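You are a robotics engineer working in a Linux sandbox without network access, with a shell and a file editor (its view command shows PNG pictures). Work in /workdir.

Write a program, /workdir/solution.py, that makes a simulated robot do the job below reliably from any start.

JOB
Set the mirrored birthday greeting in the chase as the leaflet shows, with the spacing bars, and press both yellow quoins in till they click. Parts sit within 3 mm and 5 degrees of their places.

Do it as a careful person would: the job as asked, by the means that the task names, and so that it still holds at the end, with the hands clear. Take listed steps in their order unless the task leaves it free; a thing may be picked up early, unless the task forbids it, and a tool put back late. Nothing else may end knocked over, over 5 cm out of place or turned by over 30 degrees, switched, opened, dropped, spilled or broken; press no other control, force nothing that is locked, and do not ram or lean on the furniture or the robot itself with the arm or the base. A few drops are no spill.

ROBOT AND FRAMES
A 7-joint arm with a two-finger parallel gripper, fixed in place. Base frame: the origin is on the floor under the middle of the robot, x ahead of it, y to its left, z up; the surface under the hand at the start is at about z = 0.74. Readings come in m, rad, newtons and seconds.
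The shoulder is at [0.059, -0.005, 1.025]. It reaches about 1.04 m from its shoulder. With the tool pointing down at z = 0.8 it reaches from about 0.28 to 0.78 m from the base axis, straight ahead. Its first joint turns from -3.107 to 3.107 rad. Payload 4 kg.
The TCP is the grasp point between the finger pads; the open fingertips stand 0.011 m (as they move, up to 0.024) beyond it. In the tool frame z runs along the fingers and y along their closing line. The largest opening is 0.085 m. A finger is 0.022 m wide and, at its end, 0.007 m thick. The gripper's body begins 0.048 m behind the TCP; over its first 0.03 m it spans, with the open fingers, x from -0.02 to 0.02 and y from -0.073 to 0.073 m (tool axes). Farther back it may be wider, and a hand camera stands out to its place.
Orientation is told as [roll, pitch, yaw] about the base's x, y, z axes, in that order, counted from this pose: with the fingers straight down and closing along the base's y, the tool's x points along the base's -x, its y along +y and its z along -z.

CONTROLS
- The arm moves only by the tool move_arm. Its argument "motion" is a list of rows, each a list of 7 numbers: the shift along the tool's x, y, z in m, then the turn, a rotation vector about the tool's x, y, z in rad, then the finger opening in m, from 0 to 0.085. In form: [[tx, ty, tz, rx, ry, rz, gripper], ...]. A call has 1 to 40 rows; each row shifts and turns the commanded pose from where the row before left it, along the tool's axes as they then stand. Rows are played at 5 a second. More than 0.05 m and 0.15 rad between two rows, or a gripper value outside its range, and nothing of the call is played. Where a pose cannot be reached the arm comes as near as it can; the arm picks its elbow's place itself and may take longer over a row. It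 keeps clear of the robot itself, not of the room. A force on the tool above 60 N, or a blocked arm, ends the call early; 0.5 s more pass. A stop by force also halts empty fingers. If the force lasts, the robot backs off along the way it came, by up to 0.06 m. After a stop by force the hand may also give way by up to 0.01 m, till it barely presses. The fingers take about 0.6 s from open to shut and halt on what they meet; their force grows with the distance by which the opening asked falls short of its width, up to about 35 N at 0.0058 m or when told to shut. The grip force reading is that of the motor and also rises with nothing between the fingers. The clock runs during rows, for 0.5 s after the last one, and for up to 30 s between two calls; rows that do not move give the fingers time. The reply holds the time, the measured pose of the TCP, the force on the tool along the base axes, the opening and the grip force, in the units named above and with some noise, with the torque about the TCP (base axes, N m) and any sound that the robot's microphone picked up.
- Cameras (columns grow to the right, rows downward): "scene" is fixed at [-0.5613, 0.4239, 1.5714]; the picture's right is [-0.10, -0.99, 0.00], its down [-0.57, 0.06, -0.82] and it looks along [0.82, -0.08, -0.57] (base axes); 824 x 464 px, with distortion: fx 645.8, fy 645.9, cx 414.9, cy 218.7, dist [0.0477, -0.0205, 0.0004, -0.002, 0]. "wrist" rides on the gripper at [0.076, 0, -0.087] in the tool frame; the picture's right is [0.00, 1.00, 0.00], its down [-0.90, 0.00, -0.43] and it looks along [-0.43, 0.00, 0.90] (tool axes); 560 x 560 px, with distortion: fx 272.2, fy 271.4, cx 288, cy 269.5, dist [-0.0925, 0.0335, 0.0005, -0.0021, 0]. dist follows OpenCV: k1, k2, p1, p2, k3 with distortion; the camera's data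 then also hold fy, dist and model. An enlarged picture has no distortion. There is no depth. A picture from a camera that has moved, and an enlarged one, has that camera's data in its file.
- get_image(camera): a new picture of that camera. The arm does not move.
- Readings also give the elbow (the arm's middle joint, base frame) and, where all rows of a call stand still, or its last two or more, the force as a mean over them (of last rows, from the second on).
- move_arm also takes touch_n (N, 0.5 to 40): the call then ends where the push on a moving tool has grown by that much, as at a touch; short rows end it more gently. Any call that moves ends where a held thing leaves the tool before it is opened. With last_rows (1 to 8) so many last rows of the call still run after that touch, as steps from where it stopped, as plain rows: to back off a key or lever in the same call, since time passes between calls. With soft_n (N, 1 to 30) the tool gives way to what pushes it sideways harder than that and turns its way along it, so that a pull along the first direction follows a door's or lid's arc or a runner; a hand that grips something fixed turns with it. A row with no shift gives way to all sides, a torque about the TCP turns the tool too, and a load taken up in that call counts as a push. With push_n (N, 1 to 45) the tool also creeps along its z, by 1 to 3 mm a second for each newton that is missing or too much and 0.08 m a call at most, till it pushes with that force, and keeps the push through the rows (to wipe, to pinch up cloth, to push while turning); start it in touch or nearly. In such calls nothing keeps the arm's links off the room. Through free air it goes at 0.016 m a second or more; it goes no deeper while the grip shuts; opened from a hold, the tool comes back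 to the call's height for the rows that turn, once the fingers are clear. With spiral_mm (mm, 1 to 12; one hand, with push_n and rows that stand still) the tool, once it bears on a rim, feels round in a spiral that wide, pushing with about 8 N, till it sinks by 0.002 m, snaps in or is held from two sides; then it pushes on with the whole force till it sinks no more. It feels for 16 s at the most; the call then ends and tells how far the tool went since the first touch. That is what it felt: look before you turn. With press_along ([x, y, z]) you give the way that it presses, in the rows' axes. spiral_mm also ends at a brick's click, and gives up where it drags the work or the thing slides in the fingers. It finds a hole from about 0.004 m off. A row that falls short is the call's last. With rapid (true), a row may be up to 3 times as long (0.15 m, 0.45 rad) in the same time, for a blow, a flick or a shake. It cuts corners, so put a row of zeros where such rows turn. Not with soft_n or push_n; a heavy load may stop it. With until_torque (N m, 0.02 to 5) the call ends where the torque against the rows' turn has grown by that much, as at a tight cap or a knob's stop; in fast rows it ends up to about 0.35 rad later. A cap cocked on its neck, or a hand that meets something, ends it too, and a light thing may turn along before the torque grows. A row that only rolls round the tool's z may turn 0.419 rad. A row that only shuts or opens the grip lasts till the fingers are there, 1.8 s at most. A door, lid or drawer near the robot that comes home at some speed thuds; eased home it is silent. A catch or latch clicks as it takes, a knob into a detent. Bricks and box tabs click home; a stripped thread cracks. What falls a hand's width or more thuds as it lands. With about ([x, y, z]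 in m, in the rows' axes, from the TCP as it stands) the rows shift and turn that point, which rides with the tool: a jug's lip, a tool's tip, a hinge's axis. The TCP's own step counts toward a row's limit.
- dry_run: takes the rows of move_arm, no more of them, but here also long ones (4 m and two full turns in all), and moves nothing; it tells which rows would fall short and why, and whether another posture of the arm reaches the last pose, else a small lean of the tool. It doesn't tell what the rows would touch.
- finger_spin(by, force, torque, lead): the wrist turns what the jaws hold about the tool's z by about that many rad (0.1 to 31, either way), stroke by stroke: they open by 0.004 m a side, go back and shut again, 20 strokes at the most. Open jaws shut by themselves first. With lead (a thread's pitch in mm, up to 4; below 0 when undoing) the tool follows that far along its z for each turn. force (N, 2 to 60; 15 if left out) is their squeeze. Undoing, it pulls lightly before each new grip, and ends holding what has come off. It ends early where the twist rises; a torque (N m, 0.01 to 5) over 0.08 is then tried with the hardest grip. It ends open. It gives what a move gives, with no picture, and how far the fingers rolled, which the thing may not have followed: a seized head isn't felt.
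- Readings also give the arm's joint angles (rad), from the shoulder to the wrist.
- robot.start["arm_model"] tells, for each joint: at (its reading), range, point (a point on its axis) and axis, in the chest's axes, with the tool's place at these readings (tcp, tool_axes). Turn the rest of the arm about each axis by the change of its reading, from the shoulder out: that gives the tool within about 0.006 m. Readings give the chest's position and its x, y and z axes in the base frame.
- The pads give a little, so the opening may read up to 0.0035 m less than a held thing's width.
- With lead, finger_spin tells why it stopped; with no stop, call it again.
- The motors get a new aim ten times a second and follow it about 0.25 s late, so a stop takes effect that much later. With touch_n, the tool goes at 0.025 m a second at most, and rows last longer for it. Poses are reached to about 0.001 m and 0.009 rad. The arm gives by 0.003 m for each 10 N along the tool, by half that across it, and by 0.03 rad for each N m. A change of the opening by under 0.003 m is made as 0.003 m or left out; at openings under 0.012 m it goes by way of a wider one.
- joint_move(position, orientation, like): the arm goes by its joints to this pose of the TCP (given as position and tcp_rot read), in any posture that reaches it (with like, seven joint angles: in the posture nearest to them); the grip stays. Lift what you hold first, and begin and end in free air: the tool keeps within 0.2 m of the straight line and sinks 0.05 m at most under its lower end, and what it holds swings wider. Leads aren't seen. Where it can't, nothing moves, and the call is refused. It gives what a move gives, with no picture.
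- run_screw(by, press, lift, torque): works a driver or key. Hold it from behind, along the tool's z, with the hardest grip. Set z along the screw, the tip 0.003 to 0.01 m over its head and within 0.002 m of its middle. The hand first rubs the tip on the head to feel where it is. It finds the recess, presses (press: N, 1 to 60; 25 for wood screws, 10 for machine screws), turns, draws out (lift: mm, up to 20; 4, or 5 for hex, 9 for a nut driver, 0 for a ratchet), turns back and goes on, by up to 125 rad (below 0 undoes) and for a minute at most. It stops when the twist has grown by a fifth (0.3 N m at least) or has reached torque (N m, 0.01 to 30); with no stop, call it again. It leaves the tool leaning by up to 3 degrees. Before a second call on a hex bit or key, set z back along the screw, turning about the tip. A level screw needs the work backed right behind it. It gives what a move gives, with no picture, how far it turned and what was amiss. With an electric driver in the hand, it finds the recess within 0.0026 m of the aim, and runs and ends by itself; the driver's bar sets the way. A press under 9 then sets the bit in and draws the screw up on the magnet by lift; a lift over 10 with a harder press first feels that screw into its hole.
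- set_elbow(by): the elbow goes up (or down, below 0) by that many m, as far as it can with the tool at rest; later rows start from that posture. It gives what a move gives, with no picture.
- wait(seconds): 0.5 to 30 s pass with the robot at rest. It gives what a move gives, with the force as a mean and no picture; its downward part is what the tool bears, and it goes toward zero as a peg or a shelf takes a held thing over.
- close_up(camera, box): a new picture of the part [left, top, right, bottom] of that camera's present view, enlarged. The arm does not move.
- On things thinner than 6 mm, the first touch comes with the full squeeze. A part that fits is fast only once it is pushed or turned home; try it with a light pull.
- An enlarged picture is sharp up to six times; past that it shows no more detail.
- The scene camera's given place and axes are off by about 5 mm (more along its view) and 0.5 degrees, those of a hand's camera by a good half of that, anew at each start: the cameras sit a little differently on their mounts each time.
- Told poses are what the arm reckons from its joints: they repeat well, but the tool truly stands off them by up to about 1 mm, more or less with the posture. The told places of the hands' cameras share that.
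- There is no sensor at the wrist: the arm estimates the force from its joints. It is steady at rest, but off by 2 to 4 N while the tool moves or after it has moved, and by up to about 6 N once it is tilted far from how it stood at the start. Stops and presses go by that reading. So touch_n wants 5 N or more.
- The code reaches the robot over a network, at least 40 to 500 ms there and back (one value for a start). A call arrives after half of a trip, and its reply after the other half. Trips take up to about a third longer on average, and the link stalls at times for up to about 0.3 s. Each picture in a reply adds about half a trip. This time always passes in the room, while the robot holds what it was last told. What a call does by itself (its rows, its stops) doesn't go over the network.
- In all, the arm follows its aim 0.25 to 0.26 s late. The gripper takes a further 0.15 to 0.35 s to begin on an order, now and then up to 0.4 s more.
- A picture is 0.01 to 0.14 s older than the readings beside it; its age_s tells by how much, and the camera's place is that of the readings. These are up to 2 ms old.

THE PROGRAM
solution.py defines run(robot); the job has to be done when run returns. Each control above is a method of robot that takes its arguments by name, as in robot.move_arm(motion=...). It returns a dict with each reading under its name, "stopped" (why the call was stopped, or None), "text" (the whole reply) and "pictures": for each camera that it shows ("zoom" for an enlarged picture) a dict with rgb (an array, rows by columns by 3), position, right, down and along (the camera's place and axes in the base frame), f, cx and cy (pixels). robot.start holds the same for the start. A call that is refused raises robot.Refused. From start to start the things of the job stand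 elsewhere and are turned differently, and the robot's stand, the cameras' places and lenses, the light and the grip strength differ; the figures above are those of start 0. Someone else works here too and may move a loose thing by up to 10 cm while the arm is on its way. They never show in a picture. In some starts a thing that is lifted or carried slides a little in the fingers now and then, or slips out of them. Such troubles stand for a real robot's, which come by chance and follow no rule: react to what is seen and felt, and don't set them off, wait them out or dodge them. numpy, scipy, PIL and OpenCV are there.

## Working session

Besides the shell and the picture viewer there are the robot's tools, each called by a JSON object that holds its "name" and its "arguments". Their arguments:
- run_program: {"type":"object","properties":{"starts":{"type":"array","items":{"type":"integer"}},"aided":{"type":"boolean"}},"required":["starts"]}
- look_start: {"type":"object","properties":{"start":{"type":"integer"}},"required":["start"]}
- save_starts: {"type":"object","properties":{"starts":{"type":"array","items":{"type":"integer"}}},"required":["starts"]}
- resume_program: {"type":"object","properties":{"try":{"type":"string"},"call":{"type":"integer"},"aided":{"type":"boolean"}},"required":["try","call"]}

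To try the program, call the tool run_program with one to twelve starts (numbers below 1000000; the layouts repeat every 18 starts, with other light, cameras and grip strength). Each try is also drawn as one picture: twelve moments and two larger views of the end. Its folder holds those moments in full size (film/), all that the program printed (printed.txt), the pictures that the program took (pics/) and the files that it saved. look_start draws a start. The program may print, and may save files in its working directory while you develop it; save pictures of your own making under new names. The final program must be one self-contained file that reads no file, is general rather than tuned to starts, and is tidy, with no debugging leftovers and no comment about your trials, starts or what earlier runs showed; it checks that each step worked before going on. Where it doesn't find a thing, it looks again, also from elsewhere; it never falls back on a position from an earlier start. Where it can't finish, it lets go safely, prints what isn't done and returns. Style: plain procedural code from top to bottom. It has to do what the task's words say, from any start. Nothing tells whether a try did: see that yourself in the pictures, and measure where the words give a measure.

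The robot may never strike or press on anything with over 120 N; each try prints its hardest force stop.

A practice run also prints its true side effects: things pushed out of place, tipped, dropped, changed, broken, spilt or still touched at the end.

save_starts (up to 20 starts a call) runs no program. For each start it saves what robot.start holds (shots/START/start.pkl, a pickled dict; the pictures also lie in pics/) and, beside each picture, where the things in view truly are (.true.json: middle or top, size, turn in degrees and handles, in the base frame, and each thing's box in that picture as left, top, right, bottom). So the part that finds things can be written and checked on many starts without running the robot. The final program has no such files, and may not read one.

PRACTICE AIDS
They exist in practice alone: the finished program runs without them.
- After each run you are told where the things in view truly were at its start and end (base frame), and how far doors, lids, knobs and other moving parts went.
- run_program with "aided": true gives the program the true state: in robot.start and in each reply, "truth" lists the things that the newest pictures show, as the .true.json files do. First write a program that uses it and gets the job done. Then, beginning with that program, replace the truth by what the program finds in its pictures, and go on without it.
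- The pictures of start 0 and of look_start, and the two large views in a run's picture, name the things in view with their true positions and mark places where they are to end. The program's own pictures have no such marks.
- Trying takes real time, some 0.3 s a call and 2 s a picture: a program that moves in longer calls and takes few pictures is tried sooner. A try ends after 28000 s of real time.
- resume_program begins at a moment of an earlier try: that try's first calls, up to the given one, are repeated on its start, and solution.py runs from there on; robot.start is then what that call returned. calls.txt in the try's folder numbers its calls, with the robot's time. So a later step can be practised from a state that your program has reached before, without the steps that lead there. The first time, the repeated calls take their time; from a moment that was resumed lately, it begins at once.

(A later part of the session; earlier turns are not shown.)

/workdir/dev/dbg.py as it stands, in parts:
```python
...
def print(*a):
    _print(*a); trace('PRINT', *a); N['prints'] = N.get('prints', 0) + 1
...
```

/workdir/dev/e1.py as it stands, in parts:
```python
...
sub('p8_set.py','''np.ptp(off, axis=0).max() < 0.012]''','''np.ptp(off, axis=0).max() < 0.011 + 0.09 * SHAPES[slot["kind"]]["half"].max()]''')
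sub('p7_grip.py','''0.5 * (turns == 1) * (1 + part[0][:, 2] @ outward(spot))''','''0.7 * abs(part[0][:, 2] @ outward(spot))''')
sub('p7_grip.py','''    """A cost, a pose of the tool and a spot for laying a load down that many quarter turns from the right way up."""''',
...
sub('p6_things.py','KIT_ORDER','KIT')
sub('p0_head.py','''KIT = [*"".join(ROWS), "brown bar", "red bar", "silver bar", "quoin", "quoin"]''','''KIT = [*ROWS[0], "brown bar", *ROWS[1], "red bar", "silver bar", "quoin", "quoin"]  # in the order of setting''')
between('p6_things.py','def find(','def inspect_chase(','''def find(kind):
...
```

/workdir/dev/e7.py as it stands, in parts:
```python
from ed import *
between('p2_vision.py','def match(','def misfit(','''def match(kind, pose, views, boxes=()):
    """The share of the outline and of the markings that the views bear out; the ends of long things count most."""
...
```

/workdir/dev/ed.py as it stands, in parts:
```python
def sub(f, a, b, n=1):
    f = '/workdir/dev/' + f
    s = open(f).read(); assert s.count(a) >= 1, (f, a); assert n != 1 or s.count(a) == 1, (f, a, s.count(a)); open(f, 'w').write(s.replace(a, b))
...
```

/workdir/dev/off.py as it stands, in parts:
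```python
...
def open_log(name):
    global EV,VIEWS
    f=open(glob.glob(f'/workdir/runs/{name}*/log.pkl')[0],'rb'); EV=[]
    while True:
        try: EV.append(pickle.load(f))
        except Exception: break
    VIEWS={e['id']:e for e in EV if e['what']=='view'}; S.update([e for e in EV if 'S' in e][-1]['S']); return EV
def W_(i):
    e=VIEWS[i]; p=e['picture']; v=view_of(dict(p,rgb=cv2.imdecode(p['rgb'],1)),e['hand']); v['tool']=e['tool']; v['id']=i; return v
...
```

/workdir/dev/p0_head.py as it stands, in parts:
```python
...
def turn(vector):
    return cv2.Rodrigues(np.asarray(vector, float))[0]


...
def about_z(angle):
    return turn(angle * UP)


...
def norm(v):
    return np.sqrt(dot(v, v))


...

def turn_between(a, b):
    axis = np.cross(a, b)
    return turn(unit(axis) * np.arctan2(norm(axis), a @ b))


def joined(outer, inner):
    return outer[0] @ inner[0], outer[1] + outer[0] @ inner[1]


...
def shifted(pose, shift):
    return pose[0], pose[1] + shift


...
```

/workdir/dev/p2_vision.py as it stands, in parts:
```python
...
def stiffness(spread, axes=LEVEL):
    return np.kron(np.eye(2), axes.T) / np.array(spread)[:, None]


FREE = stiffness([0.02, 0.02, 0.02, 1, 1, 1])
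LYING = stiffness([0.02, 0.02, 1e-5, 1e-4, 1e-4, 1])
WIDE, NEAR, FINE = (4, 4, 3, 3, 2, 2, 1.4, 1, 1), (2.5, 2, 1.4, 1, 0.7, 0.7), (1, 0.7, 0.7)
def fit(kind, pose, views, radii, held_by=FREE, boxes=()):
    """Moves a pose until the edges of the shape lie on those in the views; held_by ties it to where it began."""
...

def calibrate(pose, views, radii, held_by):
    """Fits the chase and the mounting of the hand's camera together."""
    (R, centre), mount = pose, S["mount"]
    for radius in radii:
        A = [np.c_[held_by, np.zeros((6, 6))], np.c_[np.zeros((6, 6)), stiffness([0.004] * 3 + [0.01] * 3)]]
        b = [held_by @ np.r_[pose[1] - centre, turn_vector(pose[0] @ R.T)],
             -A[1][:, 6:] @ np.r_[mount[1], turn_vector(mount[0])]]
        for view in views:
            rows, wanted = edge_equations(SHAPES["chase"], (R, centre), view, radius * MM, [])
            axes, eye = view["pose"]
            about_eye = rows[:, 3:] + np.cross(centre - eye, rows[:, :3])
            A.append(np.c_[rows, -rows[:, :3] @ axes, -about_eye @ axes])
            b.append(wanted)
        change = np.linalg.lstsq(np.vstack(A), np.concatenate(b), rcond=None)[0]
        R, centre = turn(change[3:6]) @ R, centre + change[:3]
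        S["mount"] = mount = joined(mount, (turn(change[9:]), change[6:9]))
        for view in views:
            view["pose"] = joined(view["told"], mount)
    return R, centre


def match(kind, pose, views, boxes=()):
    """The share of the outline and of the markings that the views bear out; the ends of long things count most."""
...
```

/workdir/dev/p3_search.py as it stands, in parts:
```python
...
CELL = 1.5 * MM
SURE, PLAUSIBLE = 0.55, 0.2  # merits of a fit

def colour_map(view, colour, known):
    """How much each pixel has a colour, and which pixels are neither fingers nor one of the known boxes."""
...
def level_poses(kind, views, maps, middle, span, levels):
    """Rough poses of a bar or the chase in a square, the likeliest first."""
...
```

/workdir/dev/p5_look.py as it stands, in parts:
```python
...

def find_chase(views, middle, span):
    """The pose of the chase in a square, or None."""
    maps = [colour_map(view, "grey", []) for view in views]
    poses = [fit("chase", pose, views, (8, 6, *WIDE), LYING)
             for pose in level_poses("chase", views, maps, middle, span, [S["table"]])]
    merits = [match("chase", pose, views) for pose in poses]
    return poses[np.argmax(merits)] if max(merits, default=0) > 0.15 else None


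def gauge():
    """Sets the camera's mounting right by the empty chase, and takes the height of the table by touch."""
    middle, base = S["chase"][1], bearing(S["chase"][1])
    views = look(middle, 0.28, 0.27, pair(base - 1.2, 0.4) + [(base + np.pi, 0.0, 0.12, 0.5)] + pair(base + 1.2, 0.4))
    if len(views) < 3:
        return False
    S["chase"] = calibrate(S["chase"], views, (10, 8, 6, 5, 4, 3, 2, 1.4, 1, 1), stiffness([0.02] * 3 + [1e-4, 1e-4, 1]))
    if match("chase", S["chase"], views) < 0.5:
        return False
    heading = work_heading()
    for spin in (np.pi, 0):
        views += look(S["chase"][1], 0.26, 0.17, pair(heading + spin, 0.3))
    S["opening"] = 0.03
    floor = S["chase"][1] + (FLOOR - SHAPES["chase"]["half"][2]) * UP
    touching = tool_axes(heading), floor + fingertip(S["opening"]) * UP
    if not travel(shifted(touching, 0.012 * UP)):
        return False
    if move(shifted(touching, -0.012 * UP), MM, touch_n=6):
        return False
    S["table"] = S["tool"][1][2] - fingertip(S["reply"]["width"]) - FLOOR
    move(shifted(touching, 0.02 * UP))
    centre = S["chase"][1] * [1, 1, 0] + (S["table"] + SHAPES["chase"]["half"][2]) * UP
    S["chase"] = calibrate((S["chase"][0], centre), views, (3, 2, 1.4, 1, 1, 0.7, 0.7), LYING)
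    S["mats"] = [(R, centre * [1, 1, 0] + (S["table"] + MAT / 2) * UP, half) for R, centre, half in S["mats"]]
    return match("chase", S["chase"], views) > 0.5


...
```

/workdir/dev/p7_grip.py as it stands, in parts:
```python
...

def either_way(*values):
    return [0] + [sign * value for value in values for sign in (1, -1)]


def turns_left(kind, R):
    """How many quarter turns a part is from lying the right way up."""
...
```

```bash
cd /workdir/dev; cat p8_set.py p9_run.py; cat dbg.py; cat tr.sh mk.sh
```

```text
# ---------------------------------------------------------------- setting the forme

# Where a part is lowered into the chase, from its place, to leave room for the fingers; and the step by which
# that spot is varied when the part doesn't go in.  In mm.
ENTRY = {"brown bar": ((-5, -17), (-1, -1)), "red bar": ((1.1, -19), (-0.6, 0)), "silver bar": ((1, -15), (0.8, 0)),
         "quoin": ((0, -0.5), (0, 0.4)), **dict.fromkeys(TYPE, ((-7, -12), (-1.5, -1)))}
# A part that fits closely is led in along one side of its gap: that side, the tilt toward it, and the height
# of the part's leading edge over the floor while it moves up to that side.
GUIDE = {"red bar": (X, 0.0, 0.0175), "silver bar": (X, 0.07, 0.009), "quoin": (-Y, 0.3, 0.0115)}
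SNUG, LOOSE = 0.7 * MM, 2.2 * MM  # how far a part may stay short of its place: at first, and after several pushes


def forme():
    """The parts in the leaflet's order: the middle of each in the chase, and the ways in which it is pushed there."""
    slots = []

    def add(kinds, right, top, ways):
        for kind in kinds:
            half = SHAPES[kind]["half"]
            place = np.array([right * MM, top * MM, FLOOR - SHAPES["chase"]["half"][2]]) + half * [-1, -1, 1]
            slots.append({"kind": kind, "place": place, "ways": ways, "play": SNUG, "steps": 0})
            right -= 2 * half[0] / MM

    add(ROWS[0], 98.5, 57.6, (Y, X))
    add(["brown bar"], 98.5, 21.6, (Y, X))
    add(ROWS[1], 98.5, 9.6, (Y, X))
    add(["red bar"], -81.6, 57.6, (Y,))
    add(["silver bar"], 97.5, -26.4, (Y,))
    add(["quoin"], 70, -41.1, (X, -X))
    add(["quoin"], -22, -41.1, (X, -X))
    return slots


def offsets(thing, slot):
    """How far the corners of a thing are from those of a place, in the axes of the chase."""
    (R, centre), shape = in_chase(thing["pose"]), SHAPES[slot["kind"]]
    twins = shape["same"] + [about_z(np.pi)] * (slot["kind"] == "H")
    R = max((R @ twin for twin in twins), key=np.trace)
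    return corners_of((R, centre, shape["half"])) - corners_of((LEVEL, slot["place"], shape["half"]))


def holders():
    """For each place, the part that lies flat at it or at its entry; None where there is none."""
    found = []
    for slot in S["slots"]:
        options = [(abs(off).max(), index) for index, thing in enumerate(S["things"])
                   if thing["kind"] == slot["kind"] and not any(thing is other for other in found)
                   for off in [offsets(thing, slot)]
                   if (off > [-0.016, -0.028, -0.003]).all() and (off < [0.008, 0.004, 0.003]).all()
                   and np.ptp(off, axis=0).max() < 0.011 + 0.09 * SHAPES[slot["kind"]]["half"].max()]
        found.append(S["things"][min(options)[1]] if options else None)
    return found


def loose_things():
    placed = holders()
    return [thing for thing in S["things"] if not any(thing is other for other in placed)]


def way_in(held, seated, drop):
    """Poses of the tool from over the chase down to a drop above the pose that would seat the load on the floor."""
    way, tilt, height = GUIDE.get(held["kind"], (0 * X, 0.0, drop))
    half, ahead, level = SHAPES[held["kind"]]["half"], S["chase"][0] @ way, shifted(seated, height * UP)
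    rim = joined(seated, held["pose"])[1] + abs(half @ way) * ahead + (WALL - FLOOR - half[2]) * UP
    lean = turn(tilt * np.cross(UP, ahead))
    leaning = joined((lean, rim - lean @ rim), level)
    apart = shifted(leaning, -2.5 * MM * ahead)
    return [shifted(apart, (0.027 - height) * UP), apart, leaning, level, shifted(seated, drop * UP)]


def entry_for(slot, held, attempt=0):
    """A cost and the way in for a load at the entry to a place, as deep as the fingers can go; None if there is none."""
    entry, step = np.array(ENTRY[slot["kind"]]) * MM
    middle = slot["place"] + [*(entry + attempt * step), 0]
    boxes, options = obstacles(joined(S["chase"], (LEVEL, middle))[1], 0.2), []
    for twin in SHAPES[slot["kind"]]["same"] if held["askew"] < 0.2 else ():
        seated = joined(S["chase"], joined((twin, middle), inverse(held["pose"])))
        strain = awkwardness(seated) if seated[0][2, 2] < -0.8 else None
        drops = list(takewhile(
            lambda drop: all(clearance(shifted(seated, drop * UP), held["width"] + spare, boxes) > 0.6 * MM for spare in (3 * MM, 0)),
            np.r_[9.5:5:-0.5, 4.5:0:-1] * MM if strain is not None else ()))
        poses = drops and way_in(held, seated, drops[-1])
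        if poses and awkwardness(poses[0]) is not None and clearance(poses[1], held["width"], boxes) > 0:
            lined_up = held is S["held"] and is_at(poses[0], 0.03, 0.6)
            options.append((strain + 50 * drops[-1] - lined_up, poses))
    return min(options, key=lambda option: option[0], default=None)


def line_up(slot, attempt):
    """Brings the load over its entry, by a picture that shows both it and the chase.  Gives the way in, or None."""
    plan = entry_for(slot, S["held"], attempt)
    for _ in range(3):
        view = plan and travel(plan[1][0], rest=1) and check_load()
        if not view:
            return None
        boxes = bodies(S["things"]) + moving_boxes(S["tool"])[-1:]
        chase = fit("chase", S["chase"], [view], NEAR, stiffness([MM, MM, 1e-5, 1e-4, 1e-4, 0.003]), boxes)
        if match("chase", chase, [view], boxes) < 0.25:
            return None
        follow_chase(chase)
        plan = entry_for(slot, S["held"], attempt)
        if plan and is_at(plan[1][0], 5 * MM, 0.05):
            return move(plan[1][0]) and plan[1]
    return None


def enter(slot):
    """Lowers the load into the chase at the entry to its place and lets go.  False if it doesn't go in."""
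    held = S["held"]
    for attempt in either_way(1, 2):
        poses = line_up(slot, attempt)
        if not poses:
            return False
        play([pose for a, b in zip(poses, poses[1:]) if norm(b[1] - a[1]) > 0.1 * MM
              for pose in line(a, b, 2 * MM, 0.04)], touch_n=9)
        if S["held"] and "bar" in held["kind"]:
            check_load()
        if not S["held"]:
            return False
        underside = np.sort(corners_of(body(held["kind"], joined(S["tool"], held["pose"]), False))[:, 2])[:4] - S["table"]
        if underside.max() < WALL - 2 * MM and underside.mean() < WALL - 3 * MM:
            let_go(S["table"] + FLOOR)
            return True
        print(f"The {name_of(held['kind'])} caught on its way in.")
        if not rise():
            return False
    return False


def push_for(thing, slot, way):
    """The opening and first pose of fingers that push a part toward its place, their stroke, and the part's share of it."""
    half, overshoot = SHAPES[slot["kind"]]["half"], 0.8 * MM * (slot["kind"] != "quoin")
    length, ahead = max((slot["place"] - in_chase(thing["pose"])[1]) @ way, 0), S["chase"][0] @ way
    rear = thing["pose"][1] * [1, 1, 0] - abs(half @ way) * ahead + (S["table"] + FLOOR) * UP
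    boxes, own = obstacles(rear, 0.2, thing), [body(thing["kind"], thing["pose"])]
    heading, least, best = work_heading(), np.inf, None
    options = product((0, 0.5, -0.5, 1), (0, 0.055), (0.004, 0.0095, 0.0165), either_way(0.002, 0.004, 0.007), (0, 0.007))
    for cost, spin, opening, height, side, short in sorted(
            (0.2 * abs(spin) + 2 * opening + 15 * height + 25 * abs(side) + 100 * short, spin, opening, height, side, short)
            for spin, opening, height, side, short in options if short + 2 * MM < length or not short):
        R = tool_axes(heading + spin * np.pi)
        edge_on, bite = abs(R[:, 0] @ ahead) > 0.7, 2 * half[2] - height
        front = 0.011 if edge_on else opening / 2 + PAD
        touching = R, rear - front * ahead + side * np.cross(UP, ahead) + (height + fingertip(opening)) * UP
        strain = awkwardness(touching)
        if (cost > least or strain is None or bite < 3 * MM or (opening if edge_on else bite > 5 * MM)
                or clearance(shifted(touching, (length - (short or 1.5 * MM)) * ahead), opening, boxes) < 0.4 * MM):
            continue
        for gap in np.array([0.6, 1, 1.5, 2.5, 4]) * MM:
            first = shifted(touching, -gap * ahead)
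            room = min(clearance(first, opening, boxes), gaps(finger_boxes(first, opening)[:2], own).min())
            total = cost + strain + 0.5 * ramp(room, 2.2 * MM, 0.4 * MM)
            if room > 0.4 * MM and total < least:
                least, best = total, (opening, first, (gap + length - (short or -overshoot)) * ahead, length - short)
    return best


def drag_for(thing, slot, way):
    """The same for closed fingertips that bear on a bar and draw it along, till there is room for a push."""
    length = (slot["place"] - in_chase(thing["pose"])[1]) @ way - 7 * MM
    ahead, top = S["chase"][0] @ way, S["table"] + FLOOR + 2 * SHAPES[slot["kind"]]["half"][2]
    first = tool_axes(work_heading()), thing["pose"][1] * [1, 1, 0] + (top + fingertip(0) + 2 * MM) * UP
    return (0, first, length * ahead, length) if slot["kind"] == "silver bar" and length > MM else None


def shortfall(thing, slot, way):
    return -(offsets(thing, slot) @ way).min()


def push_home(thing, slot):
    """Pushes a part against its neighbours, in each way in which it is short of its place.  False if there is no room."""
    tried = False
    for way in slot["ways"]:
        if shortfall(thing, slot, way) <= slot["play"]:
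            continue
        push = push_for(thing, slot, way)
        plan = push or drag_for(thing, slot, way)
        if not plan:
            continue
        tried, (opening, first, stroke, gain) = True, plan
        if not reach_down(first, opening):
            return True
        if not push:
            move(shifted(first, -6 * MM * UP), MM, touch_n=6)
            first = shifted(S["tool"], -(1.5 + 0.3 * slot["steps"]) * MM * UP)
        last = shifted(first, stroke)
        back = shifted(last, -min(norm(stroke), 4 * MM) * unit(stroke) * bool(push))
        play([first] + line(first, last, 2 * MM) + [last, last, back])
        rise()
        R, centre = in_chase(thing["pose"])
        thing["pose"] = joined(S["chase"], (max(QUARTER_TURNS, key=lambda Q: np.trace(Q.T @ R)), centre + gain * way))
        if shortfall(thing, slot, way) > LOOSE:
            return True
    slot["play"] = min(slot["play"] + 0.3 * MM, LOOSE) if tried else LOOSE
    return tried


def is_handy(chase):
    """Whether the hand can work all over a chase that lies so, and lean out over a far wall with a quoin."""
    R, centre = chase
    heading, lean = np.arctan2(R[1, 0], R[0, 0]), GUIDE["quoin"][1] * R[:, 0] * (R[:, 1] @ outward(centre) < 0)
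    work = [(corner, 0 * lean) for corner in oblong(-0.105, 0.09, -0.05, 0.045)] + [((x, -0.057), lean) for x in (-0.046, 0.046)]
    return all(any(wrist_turn(pose, 0.009) is not None and all(clearance(pose, 0.02, [box]) > 0 for box in S["tall"])
                   for spin in (0, np.pi) for pose in [(tool_axes(heading + spin, leaning), centre + R @ [*point, height])])
               for (point, leaning), height in product(work, (0.025, 0.06)))


def draw_chase():
    """Slides a chase that lies out of easy reach to the nearest handy spot, with the fingers inside its leading wall."""
    R, centre = S["chase"]
    boxes = S["mats"] + S["tall"] + bodies(thing for thing in S["things"] if not is_over_chase(thing["pose"][1]))
    for distance, angle in product(np.arange(0.02, 0.125, 0.01), either_way(*np.arange(0.3, 3.1, 0.3))):
        way = about_z(angle) @ -outward(centre)
        inside = centre + way / (abs(way @ R[:, :2]) / (INSIDE - 0.015)).max()
        first = tool_axes(work_heading()), inside + fingertip(0) * UP
        if (all(is_handy(shifted(S["chase"], (distance - spare) * way)) for spare in (0, 0.012))
                and not any(overlaps("chase", shifted(S["chase"], share * distance * way), boxes, MM) for share in (0.5, 1))
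                and clearance(first, 0, obstacles(inside, 0.2)) > MM):
            if reach_down(first, 0):
                last = shifted(first, (distance + 4 * MM) * way + 4 * MM * UP)
                play(line(first, last, 3 * MM) + [last, shifted(last, -6 * MM * way)], touch_n=35)
                rise()
                follow_chase(shifted(S["chase"], distance * way))
            return True
    return False


def has_clicked(slot):
    return any(abs(in_chase((LEVEL, point))[1][0] - slot["place"][0]) < 0.04 for point in S["clicks"])


def press(thing, slot):
    """Presses on a quoin, harder and harder, till it clicks."""
    top = thing["pose"][1] + SHAPES["quoin"]["half"][2] * UP
    if reach_down((tool_axes(work_heading()), top + (fingertip(0) + 1.5 * MM) * UP), 0):
        for force in (15, 30, 45):
            if not has_clicked(slot):
                call("move_arm", motion=[[0.0] * 7] * 10, push_n=force)
        rise()


def is_home(thing, slot):
    return bool(thing) and all(shortfall(thing, slot, way) <= slot["play"] for way in slot["ways"])


def unfinished():
    """The places that are not done, each with the part that lies at it."""
    return [(slot, thing) for slot, thing in zip(S["slots"], holders())
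            if not is_home(thing, slot) or slot["kind"] == "quoin" and not has_clicked(slot)]


def neighbours(thing):
    """The loose parts that may be in the way of a grip on a thing, the nearest first."""
    others = [other for other in loose_things() if other is not thing and other["merit"] > 0.4]
    apart = gaps(bodies([thing]), bodies(others))[0] if others else []
    return [others[index] for index in np.argsort(apart) if apart[index] < 0.04]


def fill(slot):
    """Clears a stray part out of the chase, or else fetches the part for a place.  False if there is no way to."""
    strays = [other for other in loose_things() if is_over_chase(other["pose"][1])]
    thing = examine(strays[0]) if strays else find(slot["kind"])
    if not thing or not any(thing is other for other in loose_things()):
        return bool(strays or thing)
    wanted = thing["kind"] == slot["kind"]
    taken = take(thing, wanted and (lambda held: entry_for(slot, held)))
    if taken and wanted and enter(slot):
        slot["play"] = LOOSE - MM if slot["kind"] == "quoin" else SNUG
    for other in neighbours(thing):
        if taken is None:
            taken = take(other, None)
    lay_aside()
    return taken is not None


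# ---------------------------------------------------------------- the job

def get_ready():
    """Brings the elbow up, and finds the chase, the mats, the leaflet and the parts."""
    first = SHOULDER + 0.42 * about_z(-1.0)[:, 0] + 0.1 * UP
    try:
        call("joint_move", position=first.tolist(), orientation=[0.0, 0.0, np.pi - 1.0], like=[-1.0, 0.2, 0, 1.5, 0, 1.4, 0])
    except S["robot"].Refused:
        print("The arm keeps the posture that it has.")
    for span in (0.55, 0.8, 1.1):
        S["mount"] = LEVEL, np.zeros(3)
        views = overview()
        S["chase"] = views and find_chase(views, np.mean([mat[1] for mat in S["mats"]], axis=0), span)
        if S["chase"] and gauge():
            for mat in S["mats"]:
                scan(mat[1], 0.56)
            return True
    return False


def next_step():
    """Works on the first place that needs it, and looks at the outcome.  False when there is no more to do."""
    if unfinished() and S["draws"] < 4 and not is_handy(S["chase"]) and draw_chase():
        S["draws"] += 1
        return inspect_chase()
    for slot, thing in unfinished():
        if slot["steps"] > 14 or not thing and not fill(slot):
            return False
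        if thing and not push_home(thing, slot):
            if slot["kind"] != "quoin" or has_clicked(slot):
                continue
            press(thing, slot)
        slot["steps"] += 1
        return inspect_chase()
    return False


def run(robot):
    S.update(robot=robot, reply=robot.start, tool=tool_pose(robot.start), aim=tool_pose(robot.start),
             lens=robot.start["pictures"]["wrist"], opening=OPEN, held=None, table=0.74, tall=[], things=[],
             slots=forme(), missed=[], clicks=[], topples=0, draws=0)
    if not get_ready():
        print("Not done: the chase and the mats were not found, so nothing is set.")
        return
    while next_step():
        pass
    rise()
    left = ", ".join(name_of(slot["kind"]) for slot, _ in unfinished())
    print(f"Not done: {left}." if left else "The forme is set and both quoins have clicked.")


import pickle, time, copy, traceback, base64
np.set_printoptions(suppress=True, precision=2, linewidth=200)
_G = dict(globals())
LOGF, TRACE = open('log.pkl', 'wb'), open('trace.txt', 'w')
N = dict(call=0, view=0, step=0)
def state():
    return {k: v for k, v in S.items() if k not in ('robot', 'lens', 'reply')}
def log(what, **k):
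    pickle.dump(dict(k, what=what, call=N['call']), LOGF); LOGF.flush()
def trace(*a):
    _print(*a, file=TRACE, flush=True)
_print = print
def print(*a):
    _print(*a); trace('PRINT', *a); N['prints'] = N.get('prints', 0) + 1
def told(t):
    if not t: return str(t)
    R, c = t['pose']
    if S.get('chase') and is_over_chase(c):
        R, c = in_chase(t['pose']); w = 'in'
    else: c = c - S['table'] * UP; w = 'at'
    return f"{t['kind'][:3]}:{t.get('merit', 0):.2f} {w}({c[0]*1e3:.1f},{c[1]*1e3:.1f},{c[2]*1e3:.1f}) y{np.degrees(np.arctan2(R[1,0],R[0,0])):.1f} t{np.degrees(np.arccos(np.clip(R[2,2],-1,1))):.0f}"
class Counting:
    def __init__(self, robot): self.robot, self.start, self.Refused = robot, robot.start, robot.Refused
    def __getattr__(self, name):
        def f(**k):
            r = getattr(self.robot, name)(**k); N['call'] += 1; return r
        return f
def view_of(picture, hand=()):
    view = _G['view_of'](picture, hand)
    view['id'] = N['view']; N['view'] += 1
    log('view', id=view['id'], picture=dict(picture, rgb=cv2.imencode('.png', picture['rgb'])[1]), hand=list(hand), tool=S['tool'], mount=S['mount'])
    return view
def call(control, **arguments):
    r = _G['call'](control, **arguments)
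    p = in_chase(S['tool'])[1] if S.get('chase') and is_over_chase(S['tool'][1]) else S['tool'][1]
    trace('      ', N['call'], control[:4], len(arguments.get('motion', [])), *[f'{k}={v}' for k, v in arguments.items() if k in ('touch_n', 'push_n')], 't', r['time_s'], 'p', np.round(p * 1e3, 1), 'F', r['ft_force'], 'w', r['width'], 'j', np.round(np.array(r['joint angles'])[[2, 6]], 2), (r['stopped'] or '')[:70], r.get('heard') or '')
    return r
def revise(views, middle, span):
    log('revise', S=state(), ids=[v['id'] for v in views], middle=middle, span=span)
    old = list(S['things']); t0 = time.process_time()
    _G['revise'](views, middle, span)
    new = [t for t in S['things'] if not any(t is o for o in old)]
    trace('    revise', [v['id'] for v in views], f'{span:.2f} {time.process_time()-t0:.1f}s', len(old), '>', len(S['things']), ' | '.join(map(told, new)))
def check_load():
    log('load', S=state(), id=N['view']); before = S['held']['pose']
    v = _G['check_load']()
    a = S['held']['pose']
    trace('    load', N['view'] - 1, bool(v), 'shift', (a[1] - before[1]) * 1e3, 'turn', np.degrees(turn_vector(a[0] @ before[0].T)))
    return v
def follow_chase(pose):
    d = in_chase(pose); trace('    chase', d[1][:2] * 1e3, f'{np.degrees(turn_vector(d[0])[2]):.2f}')
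    _G['follow_chase'](pose)
def pick(thing, pose, opening, held):
    g = inverse(held['pose'])
    trace('  pick', told(thing), f"lean {np.degrees(norm(lean_of(pose[0]))):.0f} w {held['width']*1e3:.0f} open {opening*1e3:.0f} askew {held['askew']} tip", (g[1] + g[0][:, 2] * fingertip(held['width'])) * 1e3)
    r = _G['pick'](thing, pose, opening, held); trace('  picked', r); return r
def traced(name, show=lambda r: r):
    def f(*a, **k):
        r = _G[name](*a, **k); trace('  ' + name, show(r)); return r
    globals()[name] = f
traced('examine', told); traced('find', told); traced('enter'); traced('lay_aside'); traced('inspect_chase'); traced('gauge', lambda r: (r, S['table'], S['mount'][1] * 1e3, S['chase'][1]))
traced('drag_for', lambda r: r and r[3]); traced('take'); traced('draw_chase')
traced('push_for', lambda r: r and (r[0], in_chase(r[1])[1] * 1e3 - (fingertip(r[0]) * 1e3 - 4) * UP, r[2] @ S['chase'][0] * 1e3, round(np.degrees(heading_of(in_chase(r[1])[0])))))
def next_step():
    log('step', S=state(), step=N['step'])
    left = unfinished()
    if left: trace('STEP', N['step'], 'call', N['call'], 'slot', [k is left[0][0] for k in S['slots']].index(True), left[0][0]['kind'], told(left[0][1]), left[0][1] and offsets(left[0][1], left[0][0]).min(0) * 1e3, f'cpu {time.process_time():.0f}')
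    N['step'] += 1
    if left and STOP(left[0][0], left[0][1]) or N.get('prints', 0) > 12 or N['step'] > 70: return False
    return _G['next_step']()
STOP = lambda slot, thing: False
def events(name):
    f = open(name, 'rb')
    while True:
        try: yield pickle.load(f)
        except Exception: return
def resume(robot):
    import glob
    name, hit = glob.glob(f'/workdir/runs/{RES[0]}*/log.pkl')[0], RES[1]
    E = [e for e in events(name) if e['what'] == 'lens' or e['what'] == 'step' and e['step'] == hit]
    lens, e = E[0]['lens'], E[1]; log('lens', lens=lens); trace('RESUME', name, hit)
    S.update(draws=0); S.update(e['S']); N.update(call=e['call'], step=hit)
    S.update(robot=robot, lens=lens, reply=robot.start); aim = S['aim']
    call('wait', seconds=0.5); S['aim'] = aim
def BODY(robot):
    while next_step():
        pass
    rise(); print('left:', [slot['kind'] for slot, _ in unfinished()])
def run(robot):
    robot = Counting(robot)
    try:
        if robot.start['time_s'] > 5: resume(robot); BODY(robot)
        else:
            log('lens', lens=robot.start['pictures']['wrist']); _G['run'](robot)
    except Exception:
        print(traceback.format_exc())
    log('end', S=state())
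    print('steps', N['step'], 'calls', N['call'], 'views', N['view'], f'cpu {time.process_time():.0f}')
#!/bin/bash
# short digest of a run's trace
f=$(ls -d /workdir/runs/$1*/trace.txt | head -1)
grep -v "^       " $f | grep -vE "revise|inspect_chase True|lay_aside None|  find |picked True|enter True|take True" | awk '/^    chase/{gsub(/[\[\]]/," "); if ($2*$2+$3*$3>0.6) print; next} {print}' | cut -c1-${2:-170}
#!/bin/bash
cd /workdir/dev
cat $(ls p[0-9]_*.py) "$@" > /workdir/solution.py && python3 -m py_compile /workdir/solution.py && wc -l /workdir/solution.py
```

```bash
cd /workdir/dev; cat off.py t14.py t22.py t23.py t24.py t18.py; nproc; ls /workdir/runs | tail -30
```

```text
import sys,time,json,glob,pickle,os
sys.path.insert(0,'/workdir/dev')
from data import load
for f in sorted(glob.glob('/workdir/dev/p[0-9]_*.py')): exec(compile(open(f).read(),f,'exec'))
np.set_printoptions(suppress=True,precision=2,linewidth=170)
def views_of(st):
    L=load(st); S['mount']=(LEVEL,np.zeros(3)); V={}
    for t,p,r,_ in L[1:]:
        pose=(Rotation.from_euler('xyz',r['tcp_rot']).as_matrix()@DOWN,np.array(r['position']))
        V.setdefault(t,[]).append(view_of(p,finger_boxes(pose,r['width'])))
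    S['white']=table_tint(V['A'][0]); S['table']=0.74
    return V,L[0][3]
def open_run(name):
    global RUN
    RUN=pickle.load(open(glob.glob(f'/workdir/runs/{name}*/log.pkl')[0],'rb')); S.update(RUN['S']); return RUN
def V_(i):
    p=RUN['views'][i]; v=view_of(dict(p,rgb=cv2.imdecode(p['rgb'],1)),p['hand']); v['tool']=p['tool']; return v
def tagged(*tags): return [V_(i) for i,p in enumerate(RUN['views']) if p['tag'] in tags]
def draw(view,things,scale=1.0,text=True,boxes=()):
    im=cv2.resize(np.uint8(view['image'][...,::-1]),None,fx=scale,fy=scale,interpolation=cv2.INTER_CUBIC if scale>=1 else cv2.INTER_AREA)
    for t in things:
        kind,pose,*q=(t['kind'],t['pose'],t.get('merit',0)) if isinstance(t,dict) else t
        P,_,s=outline(SHAPES[kind],pose,view,list(boxes))
        for u,k in zip((project(view,P)+.5)*scale-.5,s): cv2.circle(im,(int(u[0]*16),int(u[1]*16)),11,[(255,0,255),(255,255,0),(0,255,0),(0,128,255)][k],-1,cv2.LINE_AA,4)
        u=project(view,pose[1])*scale
        if text and len(P): cv2.putText(im,kind[:3]+(' %.2f'%q[0] if q else ''),(int(u[0])-20,int(u[1])-22),0,.45,(0,0,255),1,cv2.LINE_AA)
    return im
def sheet(ims,cols,name='/workdir/v/a.png'):
    ims=list(ims)
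    while len(ims)%cols: ims.append(ims[0]*0)
    cv2.imwrite(name,np.vstack([np.hstack(ims[i:i+cols]) for i in range(0,len(ims),cols)]))
def truth_kind(t):
    n=t['name'].split()
    return '*' if n[0]=='star' else n[1].upper() if n[0]=='letter' else 'chase' if n[1]=='chase' else 'quoin' if n[1]=='quoin' else n[0]+' bar'
def open_log(name):
    global EV,VIEWS
    f=open(glob.glob(f'/workdir/runs/{name}*/log.pkl')[0],'rb'); EV=[]
    while True:
        try: EV.append(pickle.load(f))
        except Exception: break
    VIEWS={e['id']:e for e in EV if e['what']=='view'}; S.update([e for e in EV if 'S' in e][-1]['S']); return EV
def W_(i):
    e=VIEWS[i]; p=e['picture']; v=view_of(dict(p,rgb=cv2.imdecode(p['rgb'],1)),e['hand']); v['tool']=e['tool']; v['id']=i; return v
def at(e):
    import copy; S.update(copy.deepcopy(e['S']))
exec(open('/workdir/dev/off.py').read())
open_log(sys.argv[1]); ims=[]
for i in map(int,sys.argv[2:]):
    k=[j for j,e in enumerate(EV) if e['what']=='view' and e['id']==i][0]
    nxt=[e for e in EV[k+1:] if 'S' in e]
    if EV[k-1]['what']=='load':
        at(EV[k-1]); v=W_(i); S['robot']=None; snap=lambda p: v; check_load()
        th=[(S['held']['kind'],joined(S['tool'],S['held']['pose']))]
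    else:
        e=[e for e in nxt if e['what']=='revise'][0]; at(e); V=[W_(j) for j in e['ids']]; revise(V,e['middle'],e['span']); v=W_(i); th=S['things']
    im=draw(v,th,560/v['image'].shape[0]); cv2.putText(im,str(i),(5,20),0,.7,(0,255,255),2); ims.append(im)
sheet(ims,3 if len(ims)>4 or len(ims)==3 else 2)
exec(open('/workdir/dev/off.py').read())
open_log(sys.argv[1]); S['mount']=(LEVEL,np.zeros(3)); S['table']=.74
ids=list(range(int(sys.argv[2]),int(sys.argv[3])))
V=[W_(i) for i in ids]; print(S['white'])
C=(about_z(np.radians(float(sys.argv[6]))),np.array([float(sys.argv[4]),float(sys.argv[5]),.75]))
print('truth',[round(match('chase',C,[v]),2) for v in V])
C=calibrate(C,V,(10, 8, 6, 5, 4, 3, 2, 1.4, 1, 1), stiffness([0.02] * 3 + [1e-4, 1e-4, 1])); print(C[1]*1e3,S['mount'][1]*1e3,match('chase',C,V),[round(match('chase',C,[v]),2) for v in V])
for v in V:
    pts,_,off,merit,sort=find_edges(SHAPES['chase'],C,v,0.9*MM,[])
    print([(k,int((sort==k).sum()),round(float(merit[sort==k].mean()),2),round(float(np.median(abs(off[sort==k])))*1e3,2)) for k in range(3)], sample(v['image'],project(v,C[1]+C[0]@[0,.064,.01])[None,None])[0,0], tint(sample(v['image'],project(v,C[1]+C[0]@[0,.064,.01])[None,None])[0,0])-S['white'])
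sheet([draw(v,[('chase',C)],480/v['image'].shape[0]) for v in V],3)
exec(open('/workdir/dev/off.py').read())
open_log(sys.argv[1]); S['mount']=(LEVEL,np.zeros(3)); S['table']=.74
V=[W_(i) for i in range(8)]
mid=np.mean([m[1] for m in S['mats']],axis=0)
maps=[colour_map(v,'grey',[]) for v in V]
for p in level_poses('chase',V,maps,mid,.55,[.74]):
    q=fit('chase',p,V,(8,6,*WIDE),LYING); print(p[1]*1e3,q[1]*1e3,np.degrees(np.arctan2(q[0][1,0],q[0][0,0])),match('chase',q,V), misfit('chase',q,V))
C0=find_chase(V,mid,.55)
for spin in (0,np.pi):
    S['mount']=(LEVEL,np.zeros(3)); V=[W_(i) for i in range(8,13)]
    C=calibrate((C0[0]@about_z(spin),C0[1]),V,(10, 8, 6, 5, 4, 3, 2, 1.4, 1, 1), stiffness([0.02] * 3 + [1e-4, 1e-4, 1])); print(C[1]*1e3,S['mount'][1]*1e3,np.degrees(turn_vector(S['mount'][0])),match('chase',C,V))
exec(open('/workdir/dev/off.py').read())
for run in sys.argv[1:]:
    open_log(run); R=[e for e in EV if e['what']=='revise' and abs(e['span']-.27)<1e-6 and len(e['ids'])==2]
    T=[];A=[];B=[]
    for e in R[::3]:
        at(e); V=[W_(i) for i in e['ids']]; boxes=bodies(S['things']); C=S['chase']
        T.append(match('chase',C,V,boxes))
        A.append(max(match('chase',fit('chase',shifted(C,C[0]@[d,0,0]),V,WIDE,LYING,boxes),V,boxes) for d in (-.014,.014,.03,-.05)))
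        B.append(max(match('chase',fit('chase',shifted(C,C[0]@[0,d,0]),V,WIDE,LYING,boxes),V,boxes) for d in (-.014,.014,.03,-.05)))
    print(run,'true',np.percentile(T,[0,10,50,100]),'x alias',np.percentile(A,[50,100]),'y alias',np.percentile(B,[50,100]))
exec(open('/workdir/dev/off.py').read())
open_log('023_start36')
steps={e['step']:e for e in EV if e['what']=='step'}
for k in (17,19):
    at(steps[k]); 
    print('tall', S['tall'][0][1], S['tall'][0][2], S['tall'][0][0][:,2], 'chase', S['chase'][1])
    for slot,thing in unfinished()[:2]:
        if not thing: continue
        for way in slot['ways']:
            p=push_for(thing,slot,way); print(k,slot['kind'],way,shortfall(thing,slot,way),p and (p[0],in_chase(p[1])[1]*1e3))
        tall=S['tall']; S['tall']=[]
        p=push_for(thing,slot,X); print('  no tall',p and (p[0],in_chase(p[1])[1]*1e3,np.degrees(heading_of(in_chase(p[1])[0])), gaps(hand_boxes(p[1],p[0]),tall).T*1e3)); S['tall']=tall
# flip
e=[e for e in EV if e['what']=='revise' and 470<e['call']<500][-2:]
at(steps[25]); I=[t for t in S['things'] if t['kind']=='I'][0]
print(I['pose'], outward(I['pose'][1]))
spots=free_spots([])
import collections
C=collections.Counter()
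boxes, own = obstacles(I["pose"][1], 0.25, I), [body('I', I["pose"])]
for cost,pose,held in grips('I',I['pose']):
    if held['askew']: continue
    rel=list(releases(held,0))
    if not rel: continue
    lean=np.degrees(norm(lean_of(pose[0])))
    a=awkwardness(pose); c=clearance(pose,held['width'],boxes); g=inverse(held['pose'])
    print(f'{cost:.2f} lean {lean:.0f}', 'camup' if pose[0][2,0]>0 else 'camdown', 'toward' if pose[0][:,2]@outward(pose[1])>0 else 'away', (g[1]+g[0][:,2]*fingertip(held['width']))*1e3, a, f'{c*1e3:.1f}', bool(rest_for(held,0,spots)))
2
014_start29
014_start30
014_start31
014_start32
014_start33
014_start34
014_start35
015_start28
016_start21
017_start21
018_start21
018_start24
019_start21
020_start21
021_start21
022_start24
022_start25
022_start33
023_start36
023_start39
023_start43
023_start47
024_start39
025_start36
026_start36
027_start36
028_start40
028_start54
028_start61
028_start65
```

```bash
cd /workdir/dev; cat ed.py; cat > e8.py <<'EOF'
from ed import *
sub('p2_vision.py','''def calibrate(pose, views, radii, held_by):
    """Fits the chase and the mounting of the hand's camera together."""
    (R, centre), mount = pose, S["mount"]
    for radius in radii:
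''','''def remount(mount, views):
    S["mount"] = mount
    for view in views:
        view["pose"] = joined(view["told"], mount)


def calibrate(pose, mount, views, radii, held_by):
    """Fits the chase and the mounting of the hand's camera together.  Gives the chase, and keeps the mounting."""
    R, centre = pose
    remount(mount, views)
    for radius in radii:
''')
sub('p2_vision.py','''        S["mount"] = mount = joined(mount, (turn(change[9:]), change[6:9]))
        for view in views:
            view["pose"] = joined(view["told"], mount)
''','''        mount = joined(mount, (turn(change[9:]), change[6:9]))
        remount(mount, views)
''')
sub('p5_look.py','''def find_chase(views, middle, span):
    """The pose of the chase in a square, or None."""
    maps = [colour_map(view, "grey", []) for view in views]
    poses = [fit("chase", pose, views, (8, 6, *WIDE), LYING)
             for pose in level_poses("chase", views, maps, middle, span, [S["table"]])]
    merits = [match("chase", pose, views) for pose in poses]
    return poses[np.argmax(merits)] if max(merits, default=0) > 0.15 else None
''','''def beside(pose):
    """A pose of the chase and others beside it, since a fit can take one edge of a wall for the other."""
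    shifts = sorted(product(either_way(0.007, 0.014), either_way(0.007, 0.014), [0]), key=lambda shift: norm(np.array(shift)))
    return [shifted(pose, pose[0] @ shift) for shift in shifts]


def find_chase(views, middle, span):
    """The rough pose of the chase in a square, or None."""
    maps = [colour_map(view, "grey", []) for view in views]
    poses = [fit("chase", pose, views, (8, 6, *WIDE), LYING)
             for pose in level_poses("chase", views, maps, middle, span, [S["table"]])]
    merits = [match("chase", pose, views) for pose in poses]
    return poses[np.argmax(merits)] if max(merits, default=0) > 0.15 else None
''')
sub('p5_look.py','''    S["chase"] = calibrate(S["chase"], views, (10, 8, 6, 5, 4, 3, 2, 1.4, 1, 1), stiffness([0.02] * 3 + [1e-4, 1e-4, 1]))
    if match("chase", S["chase"], views) < 0.5:
        return False
''','''    for start, spin in product(beside(S["chase"]), (0, np.pi)):
        S["chase"] = calibrate((start[0] @ about_z(spin), start[1]), NO_SHIFT, views, (10, 8, 6, 5, 4, 3, 2, 1.4, 1, 1), UPRIGHT)
        if match("chase", S["chase"], views) > CHASE_FITS:
            break
    else:
        return False
''')
sub('p5_look.py','''calibrate((S["chase"][0], centre), views,''','''calibrate((S["chase"][0], centre), S["mount"], views,''')
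sub('p5_look.py','''    return match("chase", S["chase"], views) > 0.5''','''    return match("chase", S["chase"], views) > CHASE_FITS''')
sub('p2_vision.py','''LYING = stiffness''','''UPRIGHT = stiffness([0.02, 0.02, 0.02, 1e-4, 1e-4, 1])
LYING = stiffness''')
sub('p3_search.py','''SURE, PLAUSIBLE = 0.55, 0.2  # merits of a fit''','''CHASE_FITS, SURE, PLAUSIBLE = 0.75, 0.55, 0.2  # merits of a fit''')
sub('p0_head.py','''S = {}''','''NO_SHIFT = LEVEL, np.zeros(3)
S = {}''')
sub('p9_run.py','''S["mount"] = LEVEL, np.zeros(3)''','''S["mount"] = NO_SHIFT''')
sub('p7_grip.py','''def either_way(*values):
    return [0] + [sign * value for value in values for sign in (1, -1)]


''','')
sub('p0_head.py','''def turn_between(a, b):''','''def either_way(*values):
    return [0] + [sign * value for value in values for sign in (1, -1)]


def turn_between(a, b):''')
EOF
python3 e8.py
cat > t25.py <<'EOF'
exec(open('/workdir/dev/off.py').read())
for run in sys.argv[1:]:
    open_log(run); S['mount']=NO_SHIFT; fin=S['chase']; S['table']=.74
    V=[W_(i) for i in range(8)]
    mid=np.mean([m[1] for m in S['mats']],axis=0)
    C0=find_chase(V,mid,.55)
    V=[W_(i) for i in range(8,13)]; out=[]; t0=time.time()
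    for start,spin in list(product(beside(C0),(0,np.pi)))[:26]:
        C=calibrate((start[0]@about_z(spin),start[1]),NO_SHIFT,V,(10, 8, 6, 5, 4, 3, 2, 1.4, 1, 1),UPRIGHT); out.append(match('chase',C,V))
    print(run,np.array(out[::2]),np.array(out[1::2]).max(),f'{(time.time()-t0)/26:.2f}s')
EOF
python3 t25.py 028_start40 028_start54 028_start61 028_start65 023_start36 023_start39 023_start43 023_start47 022_start24 022_start25 022_start33
```

```text
def sub(f, a, b, n=1):
    f = '/workdir/dev/' + f
    s = open(f).read(); assert s.count(a) >= 1, (f, a); assert n != 1 or s.count(a) == 1, (f, a, s.count(a)); open(f, 'w').write(s.replace(a, b))
def between(f, a, b, new):
    f = '/workdir/dev/' + f
    s = open(f).read(); i = s.index(a); j = s.index(b, i) if b else len(s); open(f, 'w').write(s[:i] + new + s[j:])
028_start40 [0.47 0.47 0.3  0.47 0.47 0.47 0.3  0.47 0.3  0.47 0.24 0.3  0.81] 0.5149647214097427 0.04s
028_start54 [0.91 0.91 0.91 0.91 0.52 0.91 0.91 0.51 0.34 0.42 0.37 0.91 0.53] 0.5910736565135696 0.04s
028_start61 [0.86 0.26 0.86 0.86 0.86 0.23 0.86 0.27 0.86 0.38 0.86 0.52 0.4 ] 0.568809677428242 0.04s
028_start65 [0.24 0.21 0.87 0.39 0.35 0.27 0.48 0.2  0.4  0.33 0.87 0.24 0.36] 0.5578032488957669 0.04s
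023_start36 [0.91 0.91 0.91 0.91 0.91 0.91 0.91 0.91 0.91 0.44 0.91 0.46 0.5 ] 0.6135781705859982 0.04s
023_start39 [0.91 0.91 0.91 0.91 0.91 0.91 0.91 0.91 0.91 0.42 0.91 0.49 0.54] 0.5787136116210544 0.04s
023_start43 [0.9  0.9  0.9  0.9  0.9  0.64 0.9  0.9  0.9  0.44 0.9  0.55 0.54] 0.5908060020087225 0.04s
023_start47 [0.86 0.86 0.86 0.44 0.86 0.31 0.43 0.63 0.86 0.42 0.86 0.52 0.83] 0.565683792698001 0.04s
022_start24 [0.89 0.89 0.89 0.89 0.89 0.89 0.89 0.89 0.89 0.4  0.47 0.43 0.52] 0.5588509713814541 0.04s
022_start25 [0.9  0.9  0.9  0.9  0.9  0.9  0.9  0.9  0.9  0.41 0.36 0.54 0.51] 0.5965600118312856 0.04s
022_start33 [0.84 0.84 0.84 0.59 0.84 0.59 0.39 0.84 0.85 0.84 0.41 0.49 0.56] 0.5520976967488523 0.04s
```

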